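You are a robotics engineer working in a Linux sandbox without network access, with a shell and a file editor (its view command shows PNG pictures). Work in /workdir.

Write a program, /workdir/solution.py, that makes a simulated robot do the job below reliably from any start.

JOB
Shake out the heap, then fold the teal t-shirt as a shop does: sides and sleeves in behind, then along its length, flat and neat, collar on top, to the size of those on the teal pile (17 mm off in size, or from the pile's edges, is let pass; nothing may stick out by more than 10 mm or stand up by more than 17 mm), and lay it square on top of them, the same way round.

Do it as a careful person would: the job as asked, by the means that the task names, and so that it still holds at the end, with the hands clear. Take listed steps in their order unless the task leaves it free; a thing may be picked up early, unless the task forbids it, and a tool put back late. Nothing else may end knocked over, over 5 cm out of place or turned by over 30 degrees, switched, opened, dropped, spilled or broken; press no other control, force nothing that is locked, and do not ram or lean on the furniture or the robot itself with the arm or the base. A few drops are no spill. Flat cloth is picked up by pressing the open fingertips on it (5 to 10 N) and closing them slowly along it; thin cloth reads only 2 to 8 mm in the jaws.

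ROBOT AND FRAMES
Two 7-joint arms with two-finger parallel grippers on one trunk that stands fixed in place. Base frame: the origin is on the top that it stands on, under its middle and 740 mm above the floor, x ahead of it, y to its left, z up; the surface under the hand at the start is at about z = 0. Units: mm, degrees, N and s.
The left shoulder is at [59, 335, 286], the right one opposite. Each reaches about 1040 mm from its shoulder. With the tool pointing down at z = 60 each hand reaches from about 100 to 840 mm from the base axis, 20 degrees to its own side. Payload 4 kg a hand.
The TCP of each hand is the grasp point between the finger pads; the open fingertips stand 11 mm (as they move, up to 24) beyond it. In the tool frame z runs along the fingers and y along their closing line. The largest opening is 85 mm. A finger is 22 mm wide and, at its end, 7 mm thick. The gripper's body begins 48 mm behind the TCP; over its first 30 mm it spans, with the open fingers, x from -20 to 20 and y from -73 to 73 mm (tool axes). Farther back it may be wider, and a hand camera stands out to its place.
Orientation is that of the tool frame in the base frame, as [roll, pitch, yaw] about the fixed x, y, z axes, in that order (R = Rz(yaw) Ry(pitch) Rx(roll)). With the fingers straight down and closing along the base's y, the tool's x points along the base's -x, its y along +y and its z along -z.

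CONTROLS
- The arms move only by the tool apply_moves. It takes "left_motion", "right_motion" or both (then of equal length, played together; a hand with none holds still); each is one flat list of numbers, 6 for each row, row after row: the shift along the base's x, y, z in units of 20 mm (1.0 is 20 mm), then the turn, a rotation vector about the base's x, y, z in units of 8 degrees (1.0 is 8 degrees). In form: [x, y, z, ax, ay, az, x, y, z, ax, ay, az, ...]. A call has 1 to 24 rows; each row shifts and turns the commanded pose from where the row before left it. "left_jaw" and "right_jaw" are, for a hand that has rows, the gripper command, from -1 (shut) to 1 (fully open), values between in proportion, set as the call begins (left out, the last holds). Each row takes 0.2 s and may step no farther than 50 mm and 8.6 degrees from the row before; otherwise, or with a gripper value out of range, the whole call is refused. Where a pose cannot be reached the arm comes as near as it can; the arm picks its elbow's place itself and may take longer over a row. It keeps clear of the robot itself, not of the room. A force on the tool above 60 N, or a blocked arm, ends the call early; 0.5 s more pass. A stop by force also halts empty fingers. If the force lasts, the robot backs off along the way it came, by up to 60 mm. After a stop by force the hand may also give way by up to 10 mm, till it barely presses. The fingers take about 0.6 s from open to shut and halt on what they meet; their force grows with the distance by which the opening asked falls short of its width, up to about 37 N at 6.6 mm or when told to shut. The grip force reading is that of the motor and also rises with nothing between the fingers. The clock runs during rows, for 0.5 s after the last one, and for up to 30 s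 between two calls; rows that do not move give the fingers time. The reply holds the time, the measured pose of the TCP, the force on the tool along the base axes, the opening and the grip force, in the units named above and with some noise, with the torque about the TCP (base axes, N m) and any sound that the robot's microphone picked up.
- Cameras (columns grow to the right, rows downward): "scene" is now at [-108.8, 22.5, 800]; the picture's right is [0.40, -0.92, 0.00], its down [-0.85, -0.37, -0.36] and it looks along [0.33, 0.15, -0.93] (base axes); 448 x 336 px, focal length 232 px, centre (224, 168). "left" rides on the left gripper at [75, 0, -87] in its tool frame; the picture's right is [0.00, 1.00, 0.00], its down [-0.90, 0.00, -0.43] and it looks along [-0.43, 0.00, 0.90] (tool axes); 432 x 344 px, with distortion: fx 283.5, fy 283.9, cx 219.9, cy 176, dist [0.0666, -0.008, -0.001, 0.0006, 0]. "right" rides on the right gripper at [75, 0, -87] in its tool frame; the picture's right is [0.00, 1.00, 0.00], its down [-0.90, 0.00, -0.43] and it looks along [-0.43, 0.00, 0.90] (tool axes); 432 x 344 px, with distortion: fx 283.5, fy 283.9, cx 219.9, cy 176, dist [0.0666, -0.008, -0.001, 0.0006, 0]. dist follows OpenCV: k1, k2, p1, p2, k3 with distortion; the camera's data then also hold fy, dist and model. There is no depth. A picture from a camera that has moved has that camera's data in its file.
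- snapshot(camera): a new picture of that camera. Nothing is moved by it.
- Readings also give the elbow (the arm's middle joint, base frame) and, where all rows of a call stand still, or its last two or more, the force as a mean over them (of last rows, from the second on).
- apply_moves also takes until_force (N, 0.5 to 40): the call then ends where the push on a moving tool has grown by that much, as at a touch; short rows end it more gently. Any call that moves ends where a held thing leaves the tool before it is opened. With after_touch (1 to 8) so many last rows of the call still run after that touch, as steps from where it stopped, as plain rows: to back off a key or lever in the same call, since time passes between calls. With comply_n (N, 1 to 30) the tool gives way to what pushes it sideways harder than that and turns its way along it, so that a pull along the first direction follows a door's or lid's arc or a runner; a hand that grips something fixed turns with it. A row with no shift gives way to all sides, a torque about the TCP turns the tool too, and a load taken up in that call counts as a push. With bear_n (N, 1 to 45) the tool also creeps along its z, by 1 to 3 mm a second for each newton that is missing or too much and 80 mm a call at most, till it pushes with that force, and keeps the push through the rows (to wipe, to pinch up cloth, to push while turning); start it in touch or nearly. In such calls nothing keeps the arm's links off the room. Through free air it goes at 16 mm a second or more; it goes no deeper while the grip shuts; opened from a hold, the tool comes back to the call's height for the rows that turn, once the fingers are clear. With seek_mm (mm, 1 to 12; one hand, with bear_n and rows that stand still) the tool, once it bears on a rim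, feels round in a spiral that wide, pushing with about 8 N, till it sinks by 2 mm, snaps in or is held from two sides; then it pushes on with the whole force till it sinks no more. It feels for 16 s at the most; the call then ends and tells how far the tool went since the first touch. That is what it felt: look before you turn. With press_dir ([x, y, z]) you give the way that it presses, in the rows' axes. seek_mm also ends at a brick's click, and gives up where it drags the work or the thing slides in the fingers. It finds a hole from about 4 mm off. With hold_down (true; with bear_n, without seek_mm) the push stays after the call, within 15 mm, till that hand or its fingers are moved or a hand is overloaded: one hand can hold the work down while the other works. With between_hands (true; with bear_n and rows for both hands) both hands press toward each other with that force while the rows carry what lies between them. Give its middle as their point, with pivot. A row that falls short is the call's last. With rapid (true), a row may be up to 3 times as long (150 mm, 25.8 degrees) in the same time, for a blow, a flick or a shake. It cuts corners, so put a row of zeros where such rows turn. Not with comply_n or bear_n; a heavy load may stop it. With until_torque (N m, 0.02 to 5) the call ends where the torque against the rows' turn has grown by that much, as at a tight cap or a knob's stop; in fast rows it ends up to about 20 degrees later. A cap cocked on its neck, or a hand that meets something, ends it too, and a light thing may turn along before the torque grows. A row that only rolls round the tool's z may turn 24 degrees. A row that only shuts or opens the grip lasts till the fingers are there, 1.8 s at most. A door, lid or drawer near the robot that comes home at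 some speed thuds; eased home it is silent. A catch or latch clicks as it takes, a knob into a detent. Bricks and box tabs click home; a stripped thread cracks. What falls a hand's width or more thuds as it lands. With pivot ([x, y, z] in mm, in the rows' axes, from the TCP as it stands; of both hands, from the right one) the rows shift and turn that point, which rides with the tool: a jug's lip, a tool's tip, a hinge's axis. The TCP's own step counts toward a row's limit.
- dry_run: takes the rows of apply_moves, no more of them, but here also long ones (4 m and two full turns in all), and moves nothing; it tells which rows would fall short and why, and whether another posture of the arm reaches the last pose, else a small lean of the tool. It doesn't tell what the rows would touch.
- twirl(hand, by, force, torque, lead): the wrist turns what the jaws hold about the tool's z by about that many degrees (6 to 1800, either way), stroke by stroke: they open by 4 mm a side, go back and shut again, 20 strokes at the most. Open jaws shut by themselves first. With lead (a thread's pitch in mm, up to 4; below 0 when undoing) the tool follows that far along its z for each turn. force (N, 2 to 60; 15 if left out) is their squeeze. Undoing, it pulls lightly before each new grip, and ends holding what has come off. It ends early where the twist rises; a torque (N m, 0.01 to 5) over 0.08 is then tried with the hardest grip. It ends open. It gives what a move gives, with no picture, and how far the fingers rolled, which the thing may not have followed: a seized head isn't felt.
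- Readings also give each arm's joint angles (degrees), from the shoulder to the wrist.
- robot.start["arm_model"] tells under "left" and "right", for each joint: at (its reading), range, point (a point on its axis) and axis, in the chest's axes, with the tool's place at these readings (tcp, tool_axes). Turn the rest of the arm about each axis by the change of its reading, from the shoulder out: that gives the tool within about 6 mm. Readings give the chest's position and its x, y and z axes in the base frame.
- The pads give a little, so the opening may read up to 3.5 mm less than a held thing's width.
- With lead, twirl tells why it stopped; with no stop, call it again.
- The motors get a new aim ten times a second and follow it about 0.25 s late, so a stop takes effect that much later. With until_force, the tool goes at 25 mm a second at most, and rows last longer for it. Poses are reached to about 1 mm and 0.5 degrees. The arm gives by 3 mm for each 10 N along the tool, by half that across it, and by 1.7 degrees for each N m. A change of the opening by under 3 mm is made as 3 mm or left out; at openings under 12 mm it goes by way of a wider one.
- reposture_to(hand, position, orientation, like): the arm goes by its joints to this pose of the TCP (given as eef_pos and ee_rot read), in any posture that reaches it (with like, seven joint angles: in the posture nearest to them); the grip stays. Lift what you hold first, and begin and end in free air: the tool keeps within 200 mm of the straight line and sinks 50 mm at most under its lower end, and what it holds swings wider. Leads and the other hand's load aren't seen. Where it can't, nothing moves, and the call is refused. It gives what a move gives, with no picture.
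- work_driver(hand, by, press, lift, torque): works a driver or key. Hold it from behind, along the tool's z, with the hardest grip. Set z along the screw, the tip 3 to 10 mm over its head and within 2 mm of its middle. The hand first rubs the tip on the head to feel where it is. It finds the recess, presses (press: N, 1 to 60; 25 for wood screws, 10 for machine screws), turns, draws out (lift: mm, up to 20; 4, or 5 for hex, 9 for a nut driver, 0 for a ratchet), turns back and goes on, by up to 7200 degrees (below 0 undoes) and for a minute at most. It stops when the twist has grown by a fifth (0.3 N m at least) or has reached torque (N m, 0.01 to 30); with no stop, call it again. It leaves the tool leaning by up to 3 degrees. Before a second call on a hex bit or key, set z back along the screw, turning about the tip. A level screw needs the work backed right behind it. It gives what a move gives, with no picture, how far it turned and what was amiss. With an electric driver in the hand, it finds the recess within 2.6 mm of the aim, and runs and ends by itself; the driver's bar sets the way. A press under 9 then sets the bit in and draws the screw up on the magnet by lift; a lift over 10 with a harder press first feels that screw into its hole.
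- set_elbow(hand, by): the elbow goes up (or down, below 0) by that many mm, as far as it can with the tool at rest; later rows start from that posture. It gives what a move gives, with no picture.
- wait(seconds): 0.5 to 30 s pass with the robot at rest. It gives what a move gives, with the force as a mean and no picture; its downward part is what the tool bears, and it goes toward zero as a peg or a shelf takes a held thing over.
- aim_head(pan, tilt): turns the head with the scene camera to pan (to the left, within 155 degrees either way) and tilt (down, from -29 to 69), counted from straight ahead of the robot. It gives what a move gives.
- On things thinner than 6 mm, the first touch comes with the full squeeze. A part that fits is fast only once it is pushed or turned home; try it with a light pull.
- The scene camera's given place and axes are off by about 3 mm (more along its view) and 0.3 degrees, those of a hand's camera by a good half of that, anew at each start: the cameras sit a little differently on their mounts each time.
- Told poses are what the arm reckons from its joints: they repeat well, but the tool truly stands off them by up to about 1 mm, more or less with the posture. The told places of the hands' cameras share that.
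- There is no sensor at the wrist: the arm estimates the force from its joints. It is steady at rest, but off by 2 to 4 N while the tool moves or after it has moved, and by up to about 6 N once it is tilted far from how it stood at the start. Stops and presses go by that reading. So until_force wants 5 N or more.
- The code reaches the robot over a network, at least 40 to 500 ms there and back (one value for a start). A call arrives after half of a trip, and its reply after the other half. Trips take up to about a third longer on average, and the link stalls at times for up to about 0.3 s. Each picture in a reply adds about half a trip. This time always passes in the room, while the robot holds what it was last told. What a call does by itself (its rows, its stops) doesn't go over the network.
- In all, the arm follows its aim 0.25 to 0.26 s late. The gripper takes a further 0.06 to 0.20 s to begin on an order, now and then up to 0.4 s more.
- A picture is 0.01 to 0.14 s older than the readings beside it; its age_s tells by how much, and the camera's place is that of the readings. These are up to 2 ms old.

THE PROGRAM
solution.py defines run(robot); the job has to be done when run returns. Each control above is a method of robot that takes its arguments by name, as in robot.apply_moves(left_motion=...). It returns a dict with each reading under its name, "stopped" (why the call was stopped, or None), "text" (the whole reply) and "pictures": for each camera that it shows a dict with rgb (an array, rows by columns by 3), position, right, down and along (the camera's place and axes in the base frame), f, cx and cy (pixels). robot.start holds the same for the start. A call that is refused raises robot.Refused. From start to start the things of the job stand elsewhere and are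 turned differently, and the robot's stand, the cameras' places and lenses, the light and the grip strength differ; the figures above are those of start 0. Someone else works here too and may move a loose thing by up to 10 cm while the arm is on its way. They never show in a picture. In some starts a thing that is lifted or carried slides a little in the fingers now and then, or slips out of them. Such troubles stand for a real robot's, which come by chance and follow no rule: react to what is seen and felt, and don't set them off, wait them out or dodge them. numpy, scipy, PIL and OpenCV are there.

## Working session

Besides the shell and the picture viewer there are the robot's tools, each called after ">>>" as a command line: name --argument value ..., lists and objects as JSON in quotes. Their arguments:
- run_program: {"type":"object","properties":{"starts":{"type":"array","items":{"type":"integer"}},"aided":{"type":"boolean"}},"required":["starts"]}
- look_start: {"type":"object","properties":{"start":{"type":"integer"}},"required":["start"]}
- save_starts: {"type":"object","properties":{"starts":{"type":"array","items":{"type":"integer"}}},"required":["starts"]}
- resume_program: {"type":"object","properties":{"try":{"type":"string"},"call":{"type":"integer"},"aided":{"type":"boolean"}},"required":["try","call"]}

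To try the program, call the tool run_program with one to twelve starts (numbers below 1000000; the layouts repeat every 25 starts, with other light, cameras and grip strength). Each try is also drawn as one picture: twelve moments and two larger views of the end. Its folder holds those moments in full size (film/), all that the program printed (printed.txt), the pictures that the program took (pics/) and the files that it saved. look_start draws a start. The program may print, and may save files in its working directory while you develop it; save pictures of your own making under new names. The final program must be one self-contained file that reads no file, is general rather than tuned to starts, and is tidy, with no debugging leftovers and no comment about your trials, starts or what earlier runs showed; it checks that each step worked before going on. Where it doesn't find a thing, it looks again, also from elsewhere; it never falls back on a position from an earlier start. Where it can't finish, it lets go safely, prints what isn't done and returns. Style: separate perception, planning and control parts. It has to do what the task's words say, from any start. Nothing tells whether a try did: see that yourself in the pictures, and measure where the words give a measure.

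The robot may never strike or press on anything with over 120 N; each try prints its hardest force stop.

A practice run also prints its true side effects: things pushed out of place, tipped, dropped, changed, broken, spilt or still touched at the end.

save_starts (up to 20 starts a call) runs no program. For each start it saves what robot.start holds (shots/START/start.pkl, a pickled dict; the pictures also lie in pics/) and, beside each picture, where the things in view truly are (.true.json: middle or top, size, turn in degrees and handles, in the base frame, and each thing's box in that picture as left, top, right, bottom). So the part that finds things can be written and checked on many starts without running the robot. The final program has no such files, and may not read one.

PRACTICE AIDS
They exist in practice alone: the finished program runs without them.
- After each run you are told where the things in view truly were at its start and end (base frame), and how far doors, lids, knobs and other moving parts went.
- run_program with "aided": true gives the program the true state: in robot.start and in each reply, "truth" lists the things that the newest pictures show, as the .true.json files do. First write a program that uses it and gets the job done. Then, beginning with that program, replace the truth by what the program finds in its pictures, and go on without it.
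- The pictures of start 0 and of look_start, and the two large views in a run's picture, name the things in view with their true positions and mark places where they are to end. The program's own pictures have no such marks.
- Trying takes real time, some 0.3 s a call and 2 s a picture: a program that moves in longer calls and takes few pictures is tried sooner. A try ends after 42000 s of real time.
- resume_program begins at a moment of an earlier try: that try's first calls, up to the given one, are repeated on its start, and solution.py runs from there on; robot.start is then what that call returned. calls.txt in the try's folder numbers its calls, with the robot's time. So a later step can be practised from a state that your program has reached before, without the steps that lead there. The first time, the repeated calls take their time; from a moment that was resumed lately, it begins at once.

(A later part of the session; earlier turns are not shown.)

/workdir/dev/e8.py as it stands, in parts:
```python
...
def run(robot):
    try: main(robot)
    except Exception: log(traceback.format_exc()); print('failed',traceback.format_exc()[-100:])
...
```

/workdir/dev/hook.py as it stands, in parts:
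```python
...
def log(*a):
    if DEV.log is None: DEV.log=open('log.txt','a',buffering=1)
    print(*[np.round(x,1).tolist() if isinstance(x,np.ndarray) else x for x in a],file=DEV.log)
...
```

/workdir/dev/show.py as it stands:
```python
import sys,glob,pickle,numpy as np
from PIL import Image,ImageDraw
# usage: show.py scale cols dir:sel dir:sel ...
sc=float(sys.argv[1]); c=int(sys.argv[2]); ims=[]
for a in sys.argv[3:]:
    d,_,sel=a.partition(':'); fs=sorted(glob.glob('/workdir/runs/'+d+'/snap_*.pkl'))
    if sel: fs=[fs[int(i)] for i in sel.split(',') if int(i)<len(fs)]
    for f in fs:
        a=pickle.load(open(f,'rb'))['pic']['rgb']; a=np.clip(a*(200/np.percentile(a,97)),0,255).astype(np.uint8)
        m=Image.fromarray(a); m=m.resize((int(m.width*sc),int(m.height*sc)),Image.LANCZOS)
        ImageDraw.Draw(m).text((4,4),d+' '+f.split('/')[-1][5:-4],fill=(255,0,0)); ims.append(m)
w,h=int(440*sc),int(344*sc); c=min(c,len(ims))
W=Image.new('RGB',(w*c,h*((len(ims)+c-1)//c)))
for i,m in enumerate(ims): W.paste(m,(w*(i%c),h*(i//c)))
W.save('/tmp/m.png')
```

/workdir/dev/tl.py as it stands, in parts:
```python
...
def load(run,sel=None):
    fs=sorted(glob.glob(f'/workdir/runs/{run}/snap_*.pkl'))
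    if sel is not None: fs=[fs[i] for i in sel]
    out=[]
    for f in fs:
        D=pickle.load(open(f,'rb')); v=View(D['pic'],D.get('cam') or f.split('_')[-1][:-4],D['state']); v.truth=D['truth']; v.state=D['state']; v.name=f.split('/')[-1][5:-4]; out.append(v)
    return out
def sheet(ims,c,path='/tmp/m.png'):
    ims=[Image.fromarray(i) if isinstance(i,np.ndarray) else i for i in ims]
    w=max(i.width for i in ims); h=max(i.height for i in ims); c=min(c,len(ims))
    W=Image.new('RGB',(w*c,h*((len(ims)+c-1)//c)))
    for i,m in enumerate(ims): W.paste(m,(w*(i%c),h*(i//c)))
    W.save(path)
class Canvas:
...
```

```bash
cd /workdir; cut -c1-230 runs/010_start0/log.txt; ls runs/010_start0 runs/010_start0/film
```

```text
tune False 0 28 44
[1] t=1.4 r=3 L[407, 214, 305] F[0, 0, 0] w85.2 q[-14, -39, 153] | R[447, -109, 300] F[0, 0, 0] w85.2 q[7, -32, 139]
[2] t=4.0 r=5 L[407, 214, 306] F[0, -1, 0] w85.2 q[16, -2, 161] | R[447, -110, 300] F[0, 0, 0] w85.2 q[7, -32, 139]
[3] t=6.2 r=5 L[407, 214, 305] F[0, -1, 0] w85.2 q[16, -2, 161] | R[447, -110, 300] F[0, 0, -1] w85.2 q[28, 0, 150]
[4] t=9.6 r=9 L[333, 262, 456] F[0, -1, -2] w85.2 q[-31, -26, 17] | R[333, -287, 455] F[1, -2, -1] w85.2 q[-6, -8, 5]
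   [5] snap0 left  [[89, 40, 1], [152, 76, 1], [245, 5, 1], [79, 124, 1], [246, 88, 5]] top 111.0 open 0.21
   [6] snap1 right  [[89, 40, 1], [152, 76, 1], [245, 5, 1], [79, 124, 1], [246, 88, 5]] top 111.0 open 0.21
[7] t=13.1 r=6 L[333, 262, 456] F[-1, 0, 0] w85.2 q[13, 0, 0] | R[333, -287, 455] F[1, -1, -1] w85.2 q[-6, -8, 6]
[8] t=14.6 r=4 L[333, 262, 456] F[-1, -1, 0] w85.2 q[13, 0, 0] | R[332, -287, 456] F[2, -1, -1] w85.2 q[8, 0, 0]
[9] t=16.9 r=4 L[266, 526, 456] F[-1, -1, 0] w85.2 q[-8, 21, -13] | R[302, -19, 456] F[0, -2, 1] w85.2 q[26, -25, 0]
   [10] snap2 left  [[89, 40, 1], [152, 76, 1], [245, 5, 1], [79, 124, 1], [246, 88, 5]] top 111.0 open 0.21
   [11] snap3 right  [[89, 40, 1], [152, 76, 1], [245, 5, 1], [79, 124, 1], [246, 88, 5]] top 111.0 open 0.21
[12] t=20.7 r=7 L[265, 527, 456] F[1, -1, 1] w85.2 q[-44, 0, 0] | R[302, -19, 456] F[0, -2, 1] w85.2 q[26, -25, 0]
[13] t=23.4 r=7 L[265, 526, 456] F[1, -1, 1] w85.2 q[-44, 0, 0] | R[300, -18, 456] F[1, -1, 0] w85.2 q[26, -26, 0]
[14] t=26.0 r=4 L[265, 527, 456] F[0, -1, 1] w85.2 q[-44, 0, 0] | R[341, -520, 380] F[0, 0, 0] w85.2 q[-12, 23, 15]
[15] t=28.6 r=4 L[265, 527, 456] F[0, -1, 1] w85.2 q[-44, 0, 0] | R[340, -520, 380] F[0, 0, 0] w85.2 q[-24, 11, 15]
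[16] t=31.1 r=4 L[223, 327, 336] F[-1, 0, 0] w85.2 q[-4, 14, 95] | R[340, -520, 380] F[0, 0, 0] w85.2 q[-24, 11, 15]
   [17] snap4 left  [[89, 40, 1], [152, 76, 1], [245, 5, 1], [79, 124, 1], [246, 88, 5]] top 111.0 open 0.21
[18] t=33.3 r=4 L[224, 327, 336] F[-1, 0, 0] w85.2 q[-27, 1, 106] | R[340, -520, 380] F[0, 0, 0] w85.2 q[-24, 11, 15]
[19] t=35.2 r=3 L[291, 289, 353] F[-2, -1, 0] w85.2 q[-86, -52, 46] | R[340, -520, 380] F[0, 0, 0] w85.2 q[-24, 11, 15]
   [20] snap5 left  [[89, 40, 1], [152, 76, 1], [245, 5, 1], [79, 124, 1], [246, 88, 5]] top 111.0 open 0.21
[21] t=40.5 r=12 L[290, 289, 354] F[-2, -1, 2] w85.2 q[5, 0, 3] | R[340, -520, 380] F[0, 0, 0] w85.2 q[-24, 11, 15]
pile [259.0, 285.4] 17.530163396547238 182.0 222.5 49.85314846169894 wall 648.0 line -75.0
[22] t=42.3 r=3 L[340, 520, 379] F[-2, -2, 1] w85.2 q[-13, 23, 16] | R[340, -520, 380] F[0, 0, 0] w85.2 q[-24, 11, 15]
[23] t=44.1 r=4 L[340, 520, 380] F[0, 0, 0] w85.2 q[-33, 1, 14] | R[340, -520, 380] F[0, 0, 0] w85.2 q[-24, 11, 15]
[24] t=46.6 r=5 L[340, 520, 380] F[-2, -1, 1] w85.2 q[-32, 1, 14] | R[213, -25, 338] F[-1, 0, 2] w85.2 q[12, -29, 25]
   [25] snap6 right _heap [[89, 40, 1], [152, 76, 1], [245, 5, 1], [79, 124, 1], [246, 88, 5]] top 111.0 open 0.21
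[26] t=50.0 r=7 L[340, 520, 380] F[-2, -1, 1] w85.2 q[-32, 1, 14] | R[213, -26, 338] F[-1, 0, 2] w85.2 q[44, -1, 21]
[27] t=51.4 r=3 L[340, 520, 380] F[-2, -1, 1] w85.2 q[-32, 1, 14] | R[227, 98, 354] F[-1, 0, 0] w85.2 q[56, -10, 1]
   [28] snap7 right _heap [[89, 40, 1], [152, 76, 1], [245, 5, 1], [79, 124, 1], [246, 88, 5]] top 111.0 open 0.21
[29] t=52.8 r=2 L[340, 519, 380] F[-2, -1, 1] w85.2 q[-32, 1, 14] | R[136, 86, 346] F[0, 1, 0] w85.2 q[67, -17, 6]
   [30] snap8 right _heap [[89, 40, 1], [152, 76, 1], [245, 5, 1], [79, 124, 1], [246, 88, 5]] top 111.0 open 0.21
[31] t=54.6 r=4 L[340, 520, 380] F[-2, -1, 1] w85.2 q[-32, 1, 14] | R[136, 85, 346] F[0, 0, 0] w85.2 q[80, 0, 9]
[32] t=56.1 r=3 L[340, 519, 380] F[-1, -1, 1] w85.2 q[-32, 1, 14] | R[149, -51, 329] F[0, 2, 1] w85.2 q[90, 21, 41]
   [33] snap9 right _heap [[89, 40, 1], [152, 76, 1], [245, 5, 1], [79, 124, 1], [246, 88, 5]] top 111.0 open 0.21
[34] t=58.8 r=6 L[340, 520, 380] F[-1, -1, 1] w85.2 q[-32, 1, 14] | R[149, -51, 329] F[-1, 1, 0] w85.2 q[54, 0, 61]
[35] t=61.8 r=9 L[72, 128, 276] F[0, -1, 2] w32.0 q[-18, -80, -5] | R[243, 14, 274] F[1, -1, 0] w32.5 q[65, 5, -13]
[36] t=66.8 r=12 L[73, 128, 276] F[0, -1, 2] w32.0 q[61, -15, -22] | R[243, 14, 274] F[1, -1, 0] w32.5 q[65, 5, -13]
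[37] t=67.9 r=3 L[72, 128, 165] F[-1, 0, 3] w32.0 q[61, -16, -23] | R[243, 13, 163] F[1, 0, -1] w32.5 q[64, 4, -13]
[38] t=69.4 r=10 L[72, 128, 33] F[-1, -1, 2] w32.0 q[66, -13, -27] | R[242, 14, 32] F[0, 0, 1] w32.5 q[63, 2, -12]
[39] t=70.2 r=18 L[72, 128, 27] F[-1, -1, 12] w32.0 q[67, -12, -27] | R[243, 14, 27] F[0, -1, 7] w32.5 q[63, 3, -10]
[40] t=72.9 r=97 L[72, 128, 28] F[0, -1, 8] w3.2 q[67, -12, -28] | R[244, 15, 28] F[0, 1, 8] w2.7 q[63, 3, -10]
[41] t=76.7 r=124 L[378, 24, 440] F[-1, 0, 0] w2.7 q[36, -11, 60] | R[379, -174, 441] F[0, 1, 0] w2.4 q[44, 21, -33]
[42] t=83.0 r=171 L[379, 164, 440] F[-1, -3, 1] w2.7 q[21, -6, 79] | R[379, -314, 440] F[0, 2, 0] w2.4 q[31, 29, -12]
[43] t=86.1 r=143 L[379, 157, 440] F[-1, 0, 1] w2.7 q[19, -8, 80] | R[380, -308, 441] F[0, 1, -1] w2.4 q[28, 25, -14]
[44] t=90.7 r=132 L[260, 142, 99] F[0, -1, 2] w2.7 q[33, -11, 55] | R[259, -292, 101] F[2, 0, -1] w2.4 q[31, 22, -13]
[45] t=92.9 r=27 L[259, 142, 100] F[0, 0, 1] w36.0 q[33, -11, 55] | R[259, -292, 101] F[2, 0, -1] w36.4 q[31, 22, -13]
[46] t=94.3 r=2 L[258, 142, 251] F[0, -1, 1] w36.0 q[28, -15, 64] | R[260, -293, 251] F[-2, -1, -1] w36.4 q[37, 21, -27]
[47] t=96.7 r=4 L[360, 82, 396] F[-2, 0, 1] w85.2 q[21, -7, 62] | R[360, -233, 396] F[0, 1, -1] w85.2 q[104, 66, 52]
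   [48] snap10 left _lay1 [[509, 66, 4], [496, -248, 4], [283, -297, 7], [243, 147, 10], [327, -90, 6]] top 34.0 open 0.67
   [49] snap11 right _lay1 [[509, 66, 4], [496, -248, 4], [283, -297, 7], [243, 147, 10], [327, -90, 6]] top 34.0 open 0.67
[50] t=102.6 r=9 L[360, 82, 396] F[-2, 0, 0] w85.2 q[21, -7, 62] | R[360, -233, 396] F[2, 1, -1] w85.2 q[8, 5, 88]
hem [502.2, 62.2] [496.2, -242.3] 304.57278971890815
[51] t=106.4 r=6 L[479, 46, 223] F[0, -1, 2] w32.0 q[70, 70, -89] | R[475, -226, 223] F[0, 0, 0] w32.5 q[62, 82, -63]
[52] t=110.3 r=5 L[480, 46, 223] F[-2, 0, -1] w32.0 q[34, 1, -122] | R[475, -226, 223] F[0, 0, 0] w32.5 q[62, 82, -63]
[53] t=114.8 r=8 L[480, 46, 223] F[-2, 0, -1] w32.0 q[34, 1, -122] | R[474, -226, 223] F[0, 0, -2] w32.5 q[14, 1, -104]
[54] t=116.0 r=2 L[480, 47, 112] F[-2, 0, 1] w32.0 q[35, 2, -121] | R[474, -226, 113] F[2, -1, 1] w32.5 q[14, 1, -103]
[55] t=117.3 r=6 L[480, 46, 31] F[-1, -1, 1] w32.0 q[34, 1, -121] | R[475, -225, 31] F[1, 0, 0] w32.5 q[14, 1, -103]
[56] t=118.2 r=14 L[481, 46, 27] F[-3, -1, 8] w32.0 q[34, 1, -121] | R[475, -225, 26] F[0, -1, 6] w32.5 q[14, 1, -102]
[57] t=119.1 r=16 L[481, 46, 27] F[-3, -1, 7] w32.0 q[34, 1, -121] | R[475, -225, 26] F[-1, -2, 8] w32.5 q[14, 1, -103]
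[58] t=125.4 r=131 L[482, 46, 28] F[0, 0, 8] w3.6 q[34, 1, -121] | R[476, -225, 26] F[1, -2, 9] w3.2 q[15, 1, -103]
[59] t=129.2 r=76 L[331, 58, 529] F[-1, 0, 0] w3.6 q[45, 0, -134] | R[330, -208, 530] F[1, 1, -1] w3.2 q[19, 0, -111]
[60] t=131.5 r=41 L[330, 85, 530] F[-2, -6, 0] w3.2 q[42, 1, -131] | R[331, -234, 529] F[0, 4, 0] w3.2 q[17, 2, -106]   ! ["stopped in row 2 (left hand): the force on the tool changed by as much as was asked; the commanded pose no
[61] t=134.8 r=63 L[330, 79, 529] F[-2, -2, 0] w3.2 q[40, -1, -132] | R[330, -229, 531] F[0, 2, 0] w3.2 q[17, -1, -109]
[62] t=141.0 r=123 L[555, 77, 30] F[-3, -3, 3] w3.2 q[28, 1, -116] | R[555, -228, 31] F[-1, 2, 2] w3.2 q[10, -1, -103]
[63] t=143.3 r=43 L[556, 79, 30] F[-2, -2, 1] w36.4 q[27, 1, -116] | R[556, -230, 30] F[1, 1, 0] w36.0 q[10, -1, -103]
[64] t=145.2 r=14 L[556, 80, 178] F[-1, -1, 1] w36.4 q[27, 1, -116] | R[556, -230, 180] F[1, 0, -1] w36.0 q[10, -1, -102]
[65] t=149.6 r=9 L[360, 84, 396] F[-2, 1, 1] w85.2 q[-32, -100, 25] | R[360, -234, 396] F[0, 1, -1] w85.2 q[-61, -114, 38]
   [66] snap12 left _lay2 [[587, 77, 2], [586, -246, 4], [278, -234, 6], [291, 74, 6], [174, -78, 2]] top 30.0 open 0.9
   [67] snap13 right _lay2 [[587, 77, 2], [586, -246, 4], [278, -234, 6], [291, 74, 6], [174, -78, 2]] top 30.0 open 0.9
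[68] t=155.4 r=9 L[361, 84, 395] F[-1, -1, 0] w85.2 q[23, -5, 63] | R[360, -234, 396] F[0, 1, -1] w85.2 q[-61, -114, 38]
[69] t=161.3 r=10 L[361, 84, 395] F[-1, -1, 0] w85.2 q[23, -5, 63] | R[360, -233, 396] F[0, 1, -1] w85.2 q[-8, -10, 89]
flat [589.4, -84.1] 177.99930232906746 427.7392526232083 157.15386255566585
turn 0.0 [305.7, 105.5, 23.0, 178.0, -0.0, 0.0] [559.3, 56.2, 23.0, -2.0, 0.0, -0.0]
[70] t=164.1 r=5 L[305, 106, 223] F[-1, -2, 1] w32.5 q[83, 48, -28] | R[559, 56, 223] F[0, 0, 1] w32.5 q[28, -26, 130]
[71] t=167.1 r=7 L[306, 106, 223] F[-2, 0, 0] w32.5 q[42, 0, -40] | R[559, 56, 223] F[0, 0, 1] w32.5 q[28, -26, 130]
[72] t=169.0 r=3 L[306, 106, 223] F[-2, 0, 0] w32.5 q[42, 0, -40] | R[559, 56, 223] F[2, 0, -1] w32.5 q[36, -2, 139]
[73] t=170.1 r=2 L[306, 106, 113] F[-1, -1, 2] w32.5 q[42, 0, -39] | R[560, 57, 114] F[0, 0, 1] w32.5 q[36, -3, 138]
[74] t=171.5 r=9 L[305, 106, 32] F[-1, 0, 1] w32.5 q[41, 0, -39] | R[560, 56, 31] F[0, 1, 0] w32.5 q[36, -2, 139]
[75] t=172.5 r=18 L[306, 104, 27] F[-2, -1, 11] w33.2 q[41, 0, -38] | R[560, 57, 26] F[-1, 0, 5] w32.5 q[36, -2, 139]
[76] t=173.4 r=21 L[306, 104, 27] F[-3, -2, 11] w32.8 q[41, 0, -38] | R[560, 57, 26] F[0, 0, 5] w32.5 q[36, -2, 139]
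[77] t=174.3 r=20 L[306, 104, 27] F[-3, -2, 11] w32.8 q[41, 0, -38] | R[560, 57, 26] F[0, 1, 7] w32.5 q[36, -2, 138]
[78] t=180.5 r=150 L[307, 103, 28] F[-1, -2, 11] w3.2 q[41, 0, -38] | R[561, 56, 26] F[0, 0, 8] w3.2 q[36, -2, 138]
[79] t=183.6 r=57 L[300, -62, 36] F[0, -1, 2] w3.2 q[59, 1, -54] | R[557, -30, 36] F[0, 0, 0] w2.7 q[29, -2, 145]
[80] t=185.7 r=32 L[300, -62, 36] F[0, 0, 1] w36.0 q[59, 1, -54] | R[556, -30, 37] F[0, 0, 0] w35.5 q[29, -2, 145]
[81] t=186.8 r=16 L[300, -61, 186] F[-2, -1, 0] w36.0 q[59, 1, -55] | R[556, -30, 187] F[1, 0, 0] w35.5 q[27, -3, 147]
[82] t=189.7 r=6 L[360, 83, 396] F[-1, -2, 0] w85.2 q[-32, -77, 46] | R[359, -233, 396] F[0, 1, -1] w84.8 q[15, 12, 87]
   [83] snap14 left _side1 [[586, -6, 9], [593, -230, 5], [282, -232, 5], [290, -31, 15], [177, -73, 2]] top 36.0 open 0.71
   [84] snap15 right _side1 [[586, -6, 9], [593, -230, 5], [282, -232, 5], [290, -31, 15], [177, -73, 2]] top 36.0 open 0.71
[85] t=194.5 r=10 L[361, 83, 396] F[-1, -1, 0] w85.2 q[22, -5, 62] | R[360, -233, 396] F[0, 1, 0] w84.8 q[15, 12, 87]
turn 0.0 [553.8, -222.1, 24.4, -2.0, 9.0, -0.3] [244.3, -242.7, 24.8, -182.0, -12.0, 0.4]
[86] t=197.9 r=8 L[553, -221, 225] F[-1, -1, -1] w32.0 q[47, -13, 125] | R[245, -243, 225] F[1, 0, 1] w32.5 q[18, 0, -18]
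[87] t=200.0 r=4 L[553, -222, 116] F[-2, 0, -1] w32.0 q[47, -14, 127] | R[244, -243, 115] F[0, 0, 0] w32.5 q[18, 0, -15]
[88] t=202.1 r=20 L[553, -222, 34] F[-1, -1, 1] w32.0 q[48, -12, 125] | R[244, -243, 34] F[0, -1, 1] w32.5 q[16, -2, -12]
[89] t=202.9 r=14 L[553, -222, 28] F[0, -2, 4] w32.0 q[48, -12, 125] | R[244, -242, 26] F[1, -1, 7] w32.5 q[16, -2, -12]
[90] t=203.8 r=15 L[554, -223, 28] F[-1, 1, 4] w32.0 q[48, -12, 125] | R[244, -242, 26] F[0, -1, 6] w32.5 q[16, -2, -12]
[91] t=204.7 r=17 L[554, -223, 28] F[-1, 0, 5] w32.0 q[48, -12, 125] | R[245, -242, 26] F[0, -1, 7] w32.8 q[16, -2, -12]
[92] t=211.0 r=131 L[554, -222, 29] F[-3, 1, 7] w2.4 q[48, -12, 125] | R[245, -242, 27] F[-1, 0, 8] w4.8 q[16, -2, -12]
[93] t=214.2 r=69 L[552, -136, 36] F[-2, -1, 1] w2.4 q[38, -14, 132] | R[254, -94, 36] F[1, 0, 0] w4.8 q[52, 2, -48]
[94] t=215.7 r=28 L[552, -136, 36] F[-2, 0, 0] w36.4 q[38, -14, 132] | R[254, -94, 36] F[1, 0, 0] w35.5 q[52, 2, -48]
[95] t=217.0 r=17 L[552, -135, 187] F[-1, -1, 0] w36.4 q[39, -16, 134] | R[254, -94, 186] F[1, 1, 0] w35.5 q[54, 5, -51]
[96] t=220.3 r=6 L[359, 84, 395] F[-3, -2, 0] w85.2 q[27, 0, 63] | R[360, -233, 396] F[0, 0, -1] w85.2 q[63, 55, 82]
   [97] snap16 left _side2 [[591, -28, 10], [588, -142, 22], [294, -118, 16], [298, -42, 15], [179, -87, 2]] top 39.0 open 0.51
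   [98] snap17 right _side2 [[591, -28, 10], [588, -142, 22], [294, -118, 16], [298, -42, 15], [179, -87, 2]] top 39.0 open 0.51
[99] t=224.5 r=7 L[359, 83, 395] F[-2, -2, 0] w85.2 q[27, 0, 63] | R[360, -233, 396] F[0, 0, 0] w85.2 q[9, 6, 88]
flat [599.6, -91.5] 177.73939524563073 433.1221875690076 92.52680722158425
turn 0.0 [580.9, -26.0, 23.1, 287.7, 0.9, -2.9] [575.0, -157.1, 22.6, -272.3, 0.0, 0.0]
[100] t=228.7 r=7 L[580, -25, 222] F[-3, 0, 1] w36.0 q[50, 46, -123] | R[575, -158, 222] F[0, -1, -1] w36.4 q[53, 78, -74]
[101] t=231.5 r=5 L[582, -26, 223] F[-1, 0, 0] w36.0 q[33, 1, -139] | R[574, -158, 222] F[0, -1, -1] w36.4 q[53, 78, -74]
[102] t=235.8 r=9 L[581, -26, 223] F[0, 0, 0] w36.0 q[33, 1, -139] | R[575, -157, 223] F[1, -2, 0] w36.4 q[19, 1, -110]
[103] t=237.0 r=2 L[580, -26, 113] F[-1, -1, -1] w36.0 q[34, 2, -139] | R[575, -157, 112] F[0, -1, 0] w36.4 q[19, 1, -109]
[104] t=238.3 r=8 L[580, -26, 32] F[-1, -1, 1] w36.0 q[33, 0, -139] | R[575, -157, 31] F[1, -1, 1] w36.4 q[19, 2, -108]
[105] t=239.2 r=16 L[581, -27, 28] F[-2, 0, 8] w36.0 q[33, 0, -139] | R[576, -157, 27] F[-1, -2, 6] w36.7 q[19, 2, -108]
[106] t=245.5 r=139 L[581, -29, 30] F[-2, 0, 9] w4.4 q[33, 0, -139] | R[577, -156, 28] F[1, -1, 8] w8.0 q[19, 2, -108]
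[107] t=249.8 r=95 L[220, -10, 44] F[0, -2, 3] w4.4 q[63, 0, -155] | R[216, -143, 44] F[0, -1, -1] w3.2 q[39, -6, -134]
[108] t=251.3 r=28 L[220, -10, 44] F[-1, -2, 2] w36.4 q[63, 0, -154] | R[216, -143, 45] F[-1, -2, -2] w36.0 q[39, -6, -134]
[109] t=252.7 r=21 L[221, -10, 194] F[-2, -1, 0] w36.4 q[63, 0, -154] | R[216, -143, 194] F[1, -1, -2] w36.0 q[36, -9, -134]
[110] t=257.0 r=19 L[360, 83, 396] F[-2, -1, 0] w85.2 q[-25, -111, 11] | R[361, -233, 395] F[-1, 0, -1] w85.2 q[116, 59, 34]
   [111] snap18 left _fold [[178, -12, 5], [214, -114, 33], [304, -117, 13], [307, -42, 13], [190, -87, 2]] top 61.0 open 0.26
   [112] snap19 right _fold [[178, -12, 5], [214, -114, 33], [304, -117, 13], [307, -42, 13], [190, -87, 2]] top 61.0 open 0.26
[113] t=263.3 r=15 L[361, 84, 396] F[-2, -1, -1] w85.2 q[22, -5, 62] | R[360, -233, 395] F[-1, 0, -1] w85.2 q[116, 59, 34]
[114] t=269.2 r=15 L[361, 83, 396] F[-3, -1, -1] w85.2 q[23, -5, 62] | R[359, -233, 396] F[0, 1, 0] w85.2 q[8, 6, 88]
folded [282.5, -74.9] 178.69423649950295 185.5 210.0
transfer right -3.0202783498699355 [359.4, -76.7, 21.6, -91.3, -0.0, -0.0] [179.6, 260.4, 87.9, -72.5, 0.0, 0.0]
[115] t=271.5 r=6 L[338, 520, 380] F[-1, -2, 1] w85.2 q[-10, 25, 16] | R[359, -233, 396] F[0, 1, 1] w85.2 q[8, 6, 88]
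[116] t=273.7 r=5 L[340, 520, 380] F[-3, -2, 1] w85.2 q[-31, 2, 14] | R[359, -233, 396] F[0, 1, 0] w85.2 q[8, 6, 88]
[117] t=276.0 r=5 L[340, 520, 380] F[-2, -1, 1] w85.2 q[-31, 2, 14] | R[360, -77, 222] F[2, 0, 0] w44.9 q[27, -16, 43]
[118] t=278.2 r=5 L[340, 520, 380] F[-2, -1, 1] w85.2 q[-31, 2, 14] | R[360, -77, 222] F[1, 0, -1] w44.9 q[38, -1, 48]
[119] t=279.3 r=2 L[340, 520, 380] F[-2, -1, 0] w85.2 q[-31, 2, 14] | R[359, -77, 111] F[2, 0, 1] w44.9 q[38, -2, 47]
[120] t=280.6 r=10 L[340, 520, 380] F[-2, -1, 0] w85.2 q[-31, 2, 14] | R[360, -77, 30] F[0, -3, 2] w44.9 q[38, -1, 46]
[121] t=282.0 r=29 L[340, 520, 380] F[-2, -1, 0] w85.2 q[-31, 2, 14] | R[359, -76, 27] F[-2, -4, 15] w44.0 q[37, -2, 47]
[122] t=282.9 r=19 L[340, 520, 380] F[-2, -1, 0] w85.2 q[-31, 2, 14] | R[360, -76, 28] F[-2, -3, 12] w43.5 q[37, -2, 47]
[123] t=285.3 r=81 L[340, 520, 380] F[-2, -1, 1] w85.2 q[-31, 2, 14] | R[360, -75, 31] F[-2, 0, 16] w6.8 q[38, -2, 46]
[124] t=290.3 r=108 L[340, 520, 380] F[-2, -1, 0] w85.2 q[-31, 2, 14] | R[374, 322, 307] F[0, 0, 0] w6.5 q[61, -7, 42]
   [125] snap20 scene _carry [[324, 397, 121], [347, 301, 106], [382, 301, 227], [363, 362, 249], [345, 353, 117]] top 318.0 open 0.12
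[126] t=293.9 r=83 L[340, 520, 380] F[-2, -1, 0] w85.2 q[-31, 2, 14] | R[182, 263, 96] F[5, 1, 12] w6.8 q[75, -7, 24]
[127] t=296.9 r=75 L[340, 520, 380] F[-2, -1, 0] w85.2 q[-31, 2, 14] | R[178, 262, 92] F[-1, 1, 5] w45.2 q[74, -7, 24]
[128] t=297.8 r=21 L[340, 520, 380] F[-2, -1, 0] w85.2 q[-31, 2, 14] | R[178, 261, 93] F[-1, 1, 3] w44.9 q[74, -7, 24]   ! ['right hand out of reach, approached as far as the arm can: row 1 (row 1: the arm would meet the other arm
[129] t=298.7 r=21 L[340, 520, 380] F[-2, -1, 1] w85.2 q[-31, 2, 14] | R[179, 261, 93] F[-1, 1, 3] w44.9 q[74, -7, 24]   ! ['right hand out of reach, approached as far as the arm can: row 1 (row 1: the arm would meet the other arm
[130] t=301.3 r=61 L[241, 334, 298] F[-3, -1, 0] w85.2 q[2, 19, 78] | R[180, 261, 93] F[-1, 1, 3] w44.9 q[74, -7, 24]   ! ['left hand out of reach, approached as far as the arm can: row 5 (row 5: the arm would meet the other arm; 
[131] t=303.5 r=49 L[340, 521, 380] F[-1, -2, 0] w85.2 q[-13, 22, 15] | R[180, 261, 93] F[-1, 1, 3] w44.9 q[74, -7, 24]
[132] t=307.5 r=34 L[340, 521, 380] F[0, -2, 0] w85.2 q[-13, 22, 16] | R[341, -521, 381] F[-1, -1, -2] w44.4 q[17, 56, 19]
[133] t=311.7 r=8 L[340, 521, 380] F[-1, -2, 0] w85.2 q[-13, 22, 16] | R[340, -520, 380] F[0, -1, -1] w44.4 q[-32, 2, 14]
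[134] t=313.6 r=4 L[236, 328, 295] F[-2, 0, 0] w85.2 q[16, 25, 71] | R[340, -520, 380] F[0, -1, -1] w44.4 q[-32, 2, 14]
[135] t=316.3 r=5 L[237, 329, 296] F[-4, -1, 0] w85.2 q[-24, 2, 94] | R[340, -520, 380] F[0, -1, -1] w44.4 q[-32, 2, 14]
[136] t=317.2 r=1 L[237, 328, 295] F[-1, 0, 0] w85.2 q[-24, 2, 94] | R[340, -520, 380] F[0, -1, -1] w44.4 q[-32, 2, 14]
   [137] snap21 left _end [[284, 382, 67], [324, 269, 79], [236, 238, 79], [205, 306, 73], [310, 314, 64]] top 115.0 open 0.25
[138] t=320.3 r=4 L[349, 210, 331] F[-1, -1, 0] w85.2 q[-6, -42, -13] | R[340, -520, 380] F[0, -1, -1] w44.4 q[-32, 2, 14]
   [139] snap22 left _end [[284, 382, 67], [324, 269, 79], [236, 238, 79], [205, 306, 73], [310, 314, 64]] top 115.0 open 0.25
[140] t=323.3 r=5 L[349, 211, 331] F[0, 0, 1] w85.2 q[26, -1, -4] | R[340, -520, 380] F[0, -1, -1] w44.4 q[-32, 2, 14]
runs/010_start0:
calls.txt
film
film.png
log.txt
pics
printed.txt
snap_000_left.pkl
snap_001_right.pkl
snap_002_left.pkl
snap_003_right.pkl
snap_004_left.pkl
snap_005_left.pkl
snap_006_right_heap.pkl
snap_007_right_heap.pkl
snap_008_right_heap.pkl
snap_009_right_heap.pkl
snap_010_left_lay1.pkl
snap_011_right_lay1.pkl
snap_012_left_lay2.pkl
snap_013_right_lay2.pkl
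snap_014_left_side1.pkl
snap_015_right_side1.pkl
snap_016_left_side2.pkl
snap_017_right_side2.pkl
snap_018_left_fold.pkl
snap_019_right_fold.pkl
snap_020_scene_carry.pkl
snap_021_left_end.pkl
snap_022_left_end.pkl
solution.py

runs/010_start0/film:
00_0s.png
01_21s.png
02_40s.png
03_59s.png
04_83s.png
05_103s.png
06_135s.png
07_164s.png
08_194s.png
09_229s.png
10_278s.png
11_323s.png
```

```bash
cd /workdir; cat > dev/v1.py <<'E'
exec(open('/workdir/dev/tl.py').read())
import re
def strip(run,tags=('_lay2','_side1','_side2','_fold'),mm=2.0):
    vs=load(run); L=open(f'/workdir/runs/{run}/log.txt').read()
    line=float(re.search(r'line (\S+)',L).group(1)); out=[]
    for t in tags:
        w=[v for v in vs if v.name.endswith(t)]
        if not w: out.append(np.zeros((10,10,3),np.uint8)); continue
        out.append(Canvas(w,(365,line),270,250,mm,8,run[4:]+t).im)
    return out
if __name__=='__main__':
    ims=[]
    for r in sys.argv[1:]: ims+=strip(r)
    sheet(ims,8 if len(sys.argv)>4 else 4)
E
python3 dev/v1.py 010_start0 010_start2 010_start4 010_start5 010_start6 010_start10 010_start13
```

```text
(no output)
```

View /tmp/m.png

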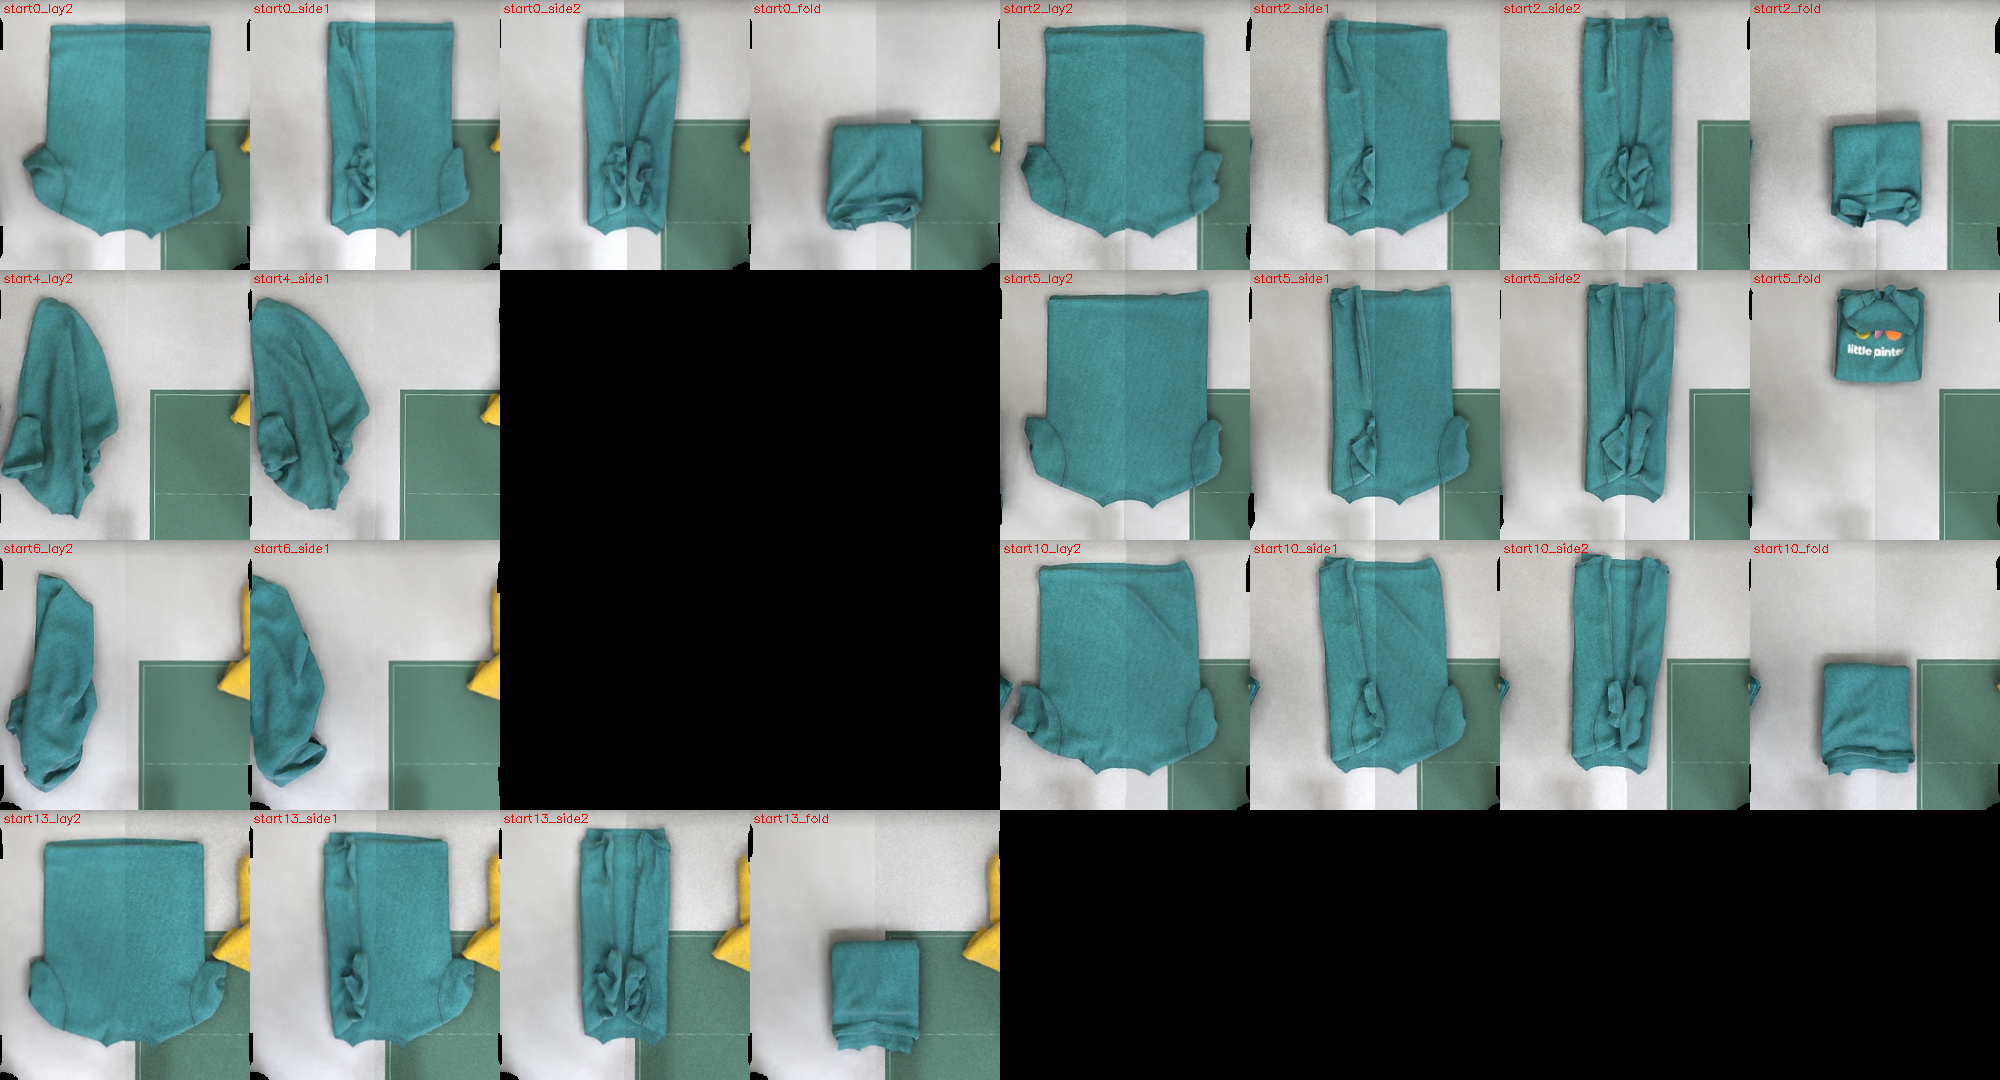

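```bash
cd /workdir; python3 dev/show.py 1.1 4 010_start0:20,21,22 010_start2:-3,-2,-1 010_start10:-3,-2,-1 010_start13:-3,-2,-1; for s in 0 2 5 10 13; do grep -E "tune|pile|folded|transfer" runs/010_start$s/log.txt; grep snap runs/010_start$s/log.txt | tail -4 | cut -c1-170; done
```

```text
tune False 0 28 44
pile [259.0, 285.4] 17.530163396547238 182.0 222.5 49.85314846169894 wall 648.0 line -75.0
folded [282.5, -74.9] 178.69423649950295 185.5 210.0
transfer right -3.0202783498699355 [359.4, -76.7, 21.6, -91.3, -0.0, -0.0] [179.6, 260.4, 87.9, -72.5, 0.0, 0.0]
   [112] snap19 right _fold [[178, -12, 5], [214, -114, 33], [304, -117, 13], [307, -42, 13], [190, -87, 2]] top 61.0 open 0.26
   [125] snap20 scene _carry [[324, 397, 121], [347, 301, 106], [382, 301, 227], [363, 362, 249], [345, 353, 117]] top 318.0 open 0.12
   [137] snap21 left _end [[284, 382, 67], [324, 269, 79], [236, 238, 79], [205, 306, 73], [310, 314, 64]] top 115.0 open 0.25
   [139] snap22 left _end [[284, 382, 67], [324, 269, 79], [236, 238, 79], [205, 306, 73], [310, 314, 64]] top 115.0 open 0.25
tune False 30 28 44
pile [276.0, 342.2] -3.9651807294445502 183.0 225.0 47.4511928819119 wall 648.0 line 0.0
folded [287.0, -2.8] -179.3343375002558 177.0 205.5
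transfer right -3.459536160619647 [361.7, -2.0, 21.6, -89.3, 0.0, -0.0] [191.7, 348.1, 85.5, -94.0, 0.0, 0.0]
   [111] snap19 right _fold [[204, 30, 40], [212, -70, 21], [310, -47, 17], [291, 24, 14], [195, -11, 2]] top 48.0 open 0.24
   [122] snap20 scene _carry [[379, 413, 131], [376, 322, 108], [394, 307, 208], [395, 380, 242], [387, 385, 129]] top 321.0 open 0.1
   [129] snap21 left _end [[336, 401, 73], [342, 303, 76], [259, 301, 75], [245, 382, 71], [333, 362, 64]] top 117.0 open 0.23
   [132] snap22 left _end [[336, 401, 73], [342, 303, 76], [259, 301, 75], [245, 382, 71], [333, 362, 64]] top 117.0 open 0.23
tune True 0 18 60
pile [254.9, 320.9] 6.226616230086858 178.0 219.5 55.71562574806071 wall 650.0 line -15.0
folded [506.4, -24.2] -1.884838029751461 174.0 192.0
transfer right 3.4784082800615836 [428.4, -21.6, 18.6, -91.9, -0.0, -0.0] [163.6, 311.0, 93.7, -83.8, -6.0, 3.0]
    job.lay_on_pile(o.point(-o.length/2,0),o.up)
  File "solution.py", line 1020, in lay_on_pile
    self.carry({hand: [shifted(wanted, pile.up * a * hang, b * hang) for a, b in ((1.0, 0.9), (0.75, 0.65), (0.4, 0.3), (0.1, 0.06), (0, 0))]}, step=25)
   [97] snap17 right _side2 [[601, 12, 15], [599, -66, 23], [298, -47, 21], [280, 29, 20], [182, -21, 2]] top 40.0 open 0.48
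   [108] snap18 left _fold [[592, 0, 12], [590, -62, 17], [520, -64, 19], [557, 13, 9], [504, -35, 36]] top 54.0 open 0.22
   [109] snap19 right _fold [[592, 0, 12], [590, -62, 17], [520, -64, 19], [557, 13, 9], [504, -35, 36]] top 54.0 open 0.22
   [120] snap20 scene _carry [[378, 381, 157], [357, 343, 145], [383, 322, 209], [376, 390, 199], [413, 369, 123]] top 333.0 open 0.1
tune False 0 35 60
pile [291.9, 280.4] -22.845274081577905 178.0 218.5 57.02062413484501 wall 650.0 line -65.0
folded [278.6, -45.0] 179.2341966422047 176.0 221.0
transfer right -3.4299987414675512 [354.1, -46.0, 18.6, -90.8, -0.0, -0.0] [223.5, 309.2, 95.0, -112.8, 0.0, 0.0]
   [113] snap19 right _fold [[167, -3, 2], [174, -102, 4], [305, -84, 15], [284, -40, 12], [192, -47, 3]] top 40.0 open 0.26
   [123] snap20 scene _carry [[401, 303, 124], [363, 211, 111], [392, 204, 208], [402, 255, 226], [396, 262, 127]] top 316.0 open 0.1
   [130] snap21 left _end [[375, 306, 72], [338, 208, 72], [270, 238, 87], [279, 309, 75], [363, 262, 64]] top 122.0 open 0.23
   [133] snap22 left _end [[375, 306, 72], [338, 208, 72], [270, 238, 87], [279, 309, 75], [363, 262, 64]] top 122.0 open 0.23
tune False 30 35 60
pile [122.2, 548.8] 19.30190130426803 180.0 220.0 52.38153140987358 wall 646.0 line 75.0
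folded [262.9, 75.1] 179.8717624469022 176.0 221.0
transfer left 5.745680152232961 [338.4, 75.0, 18.6, 269.9, -0.0, -0.0] [51.5, 524.0, 90.4, 289.3, 0.0, -9.0]
   [110] snap20 right _fold [[163, 122, 6], [162, 33, 2], [299, 50, 10], [306, 121, 17], [189, 65, 2]] top 38.0 open 0.25
   [122] snap21 scene _carry [[184, 640, 139], [213, 541, 134], [237, 562, 256], [205, 633, 270], [237, 583, 137]] top 314.0 open 0.12
   [128] snap22 left _end [[138, 616, 74], [177, 523, 71], [73, 498, 81], [38, 576, 75], [178, 544, 69]] top 101.0 open 0.24
   [131] snap23 left _end [[138, 616, 74], [177, 523, 71], [73, 498, 81], [38, 576, 75], [178, 544, 69]] top 101.0 open 0.24
```

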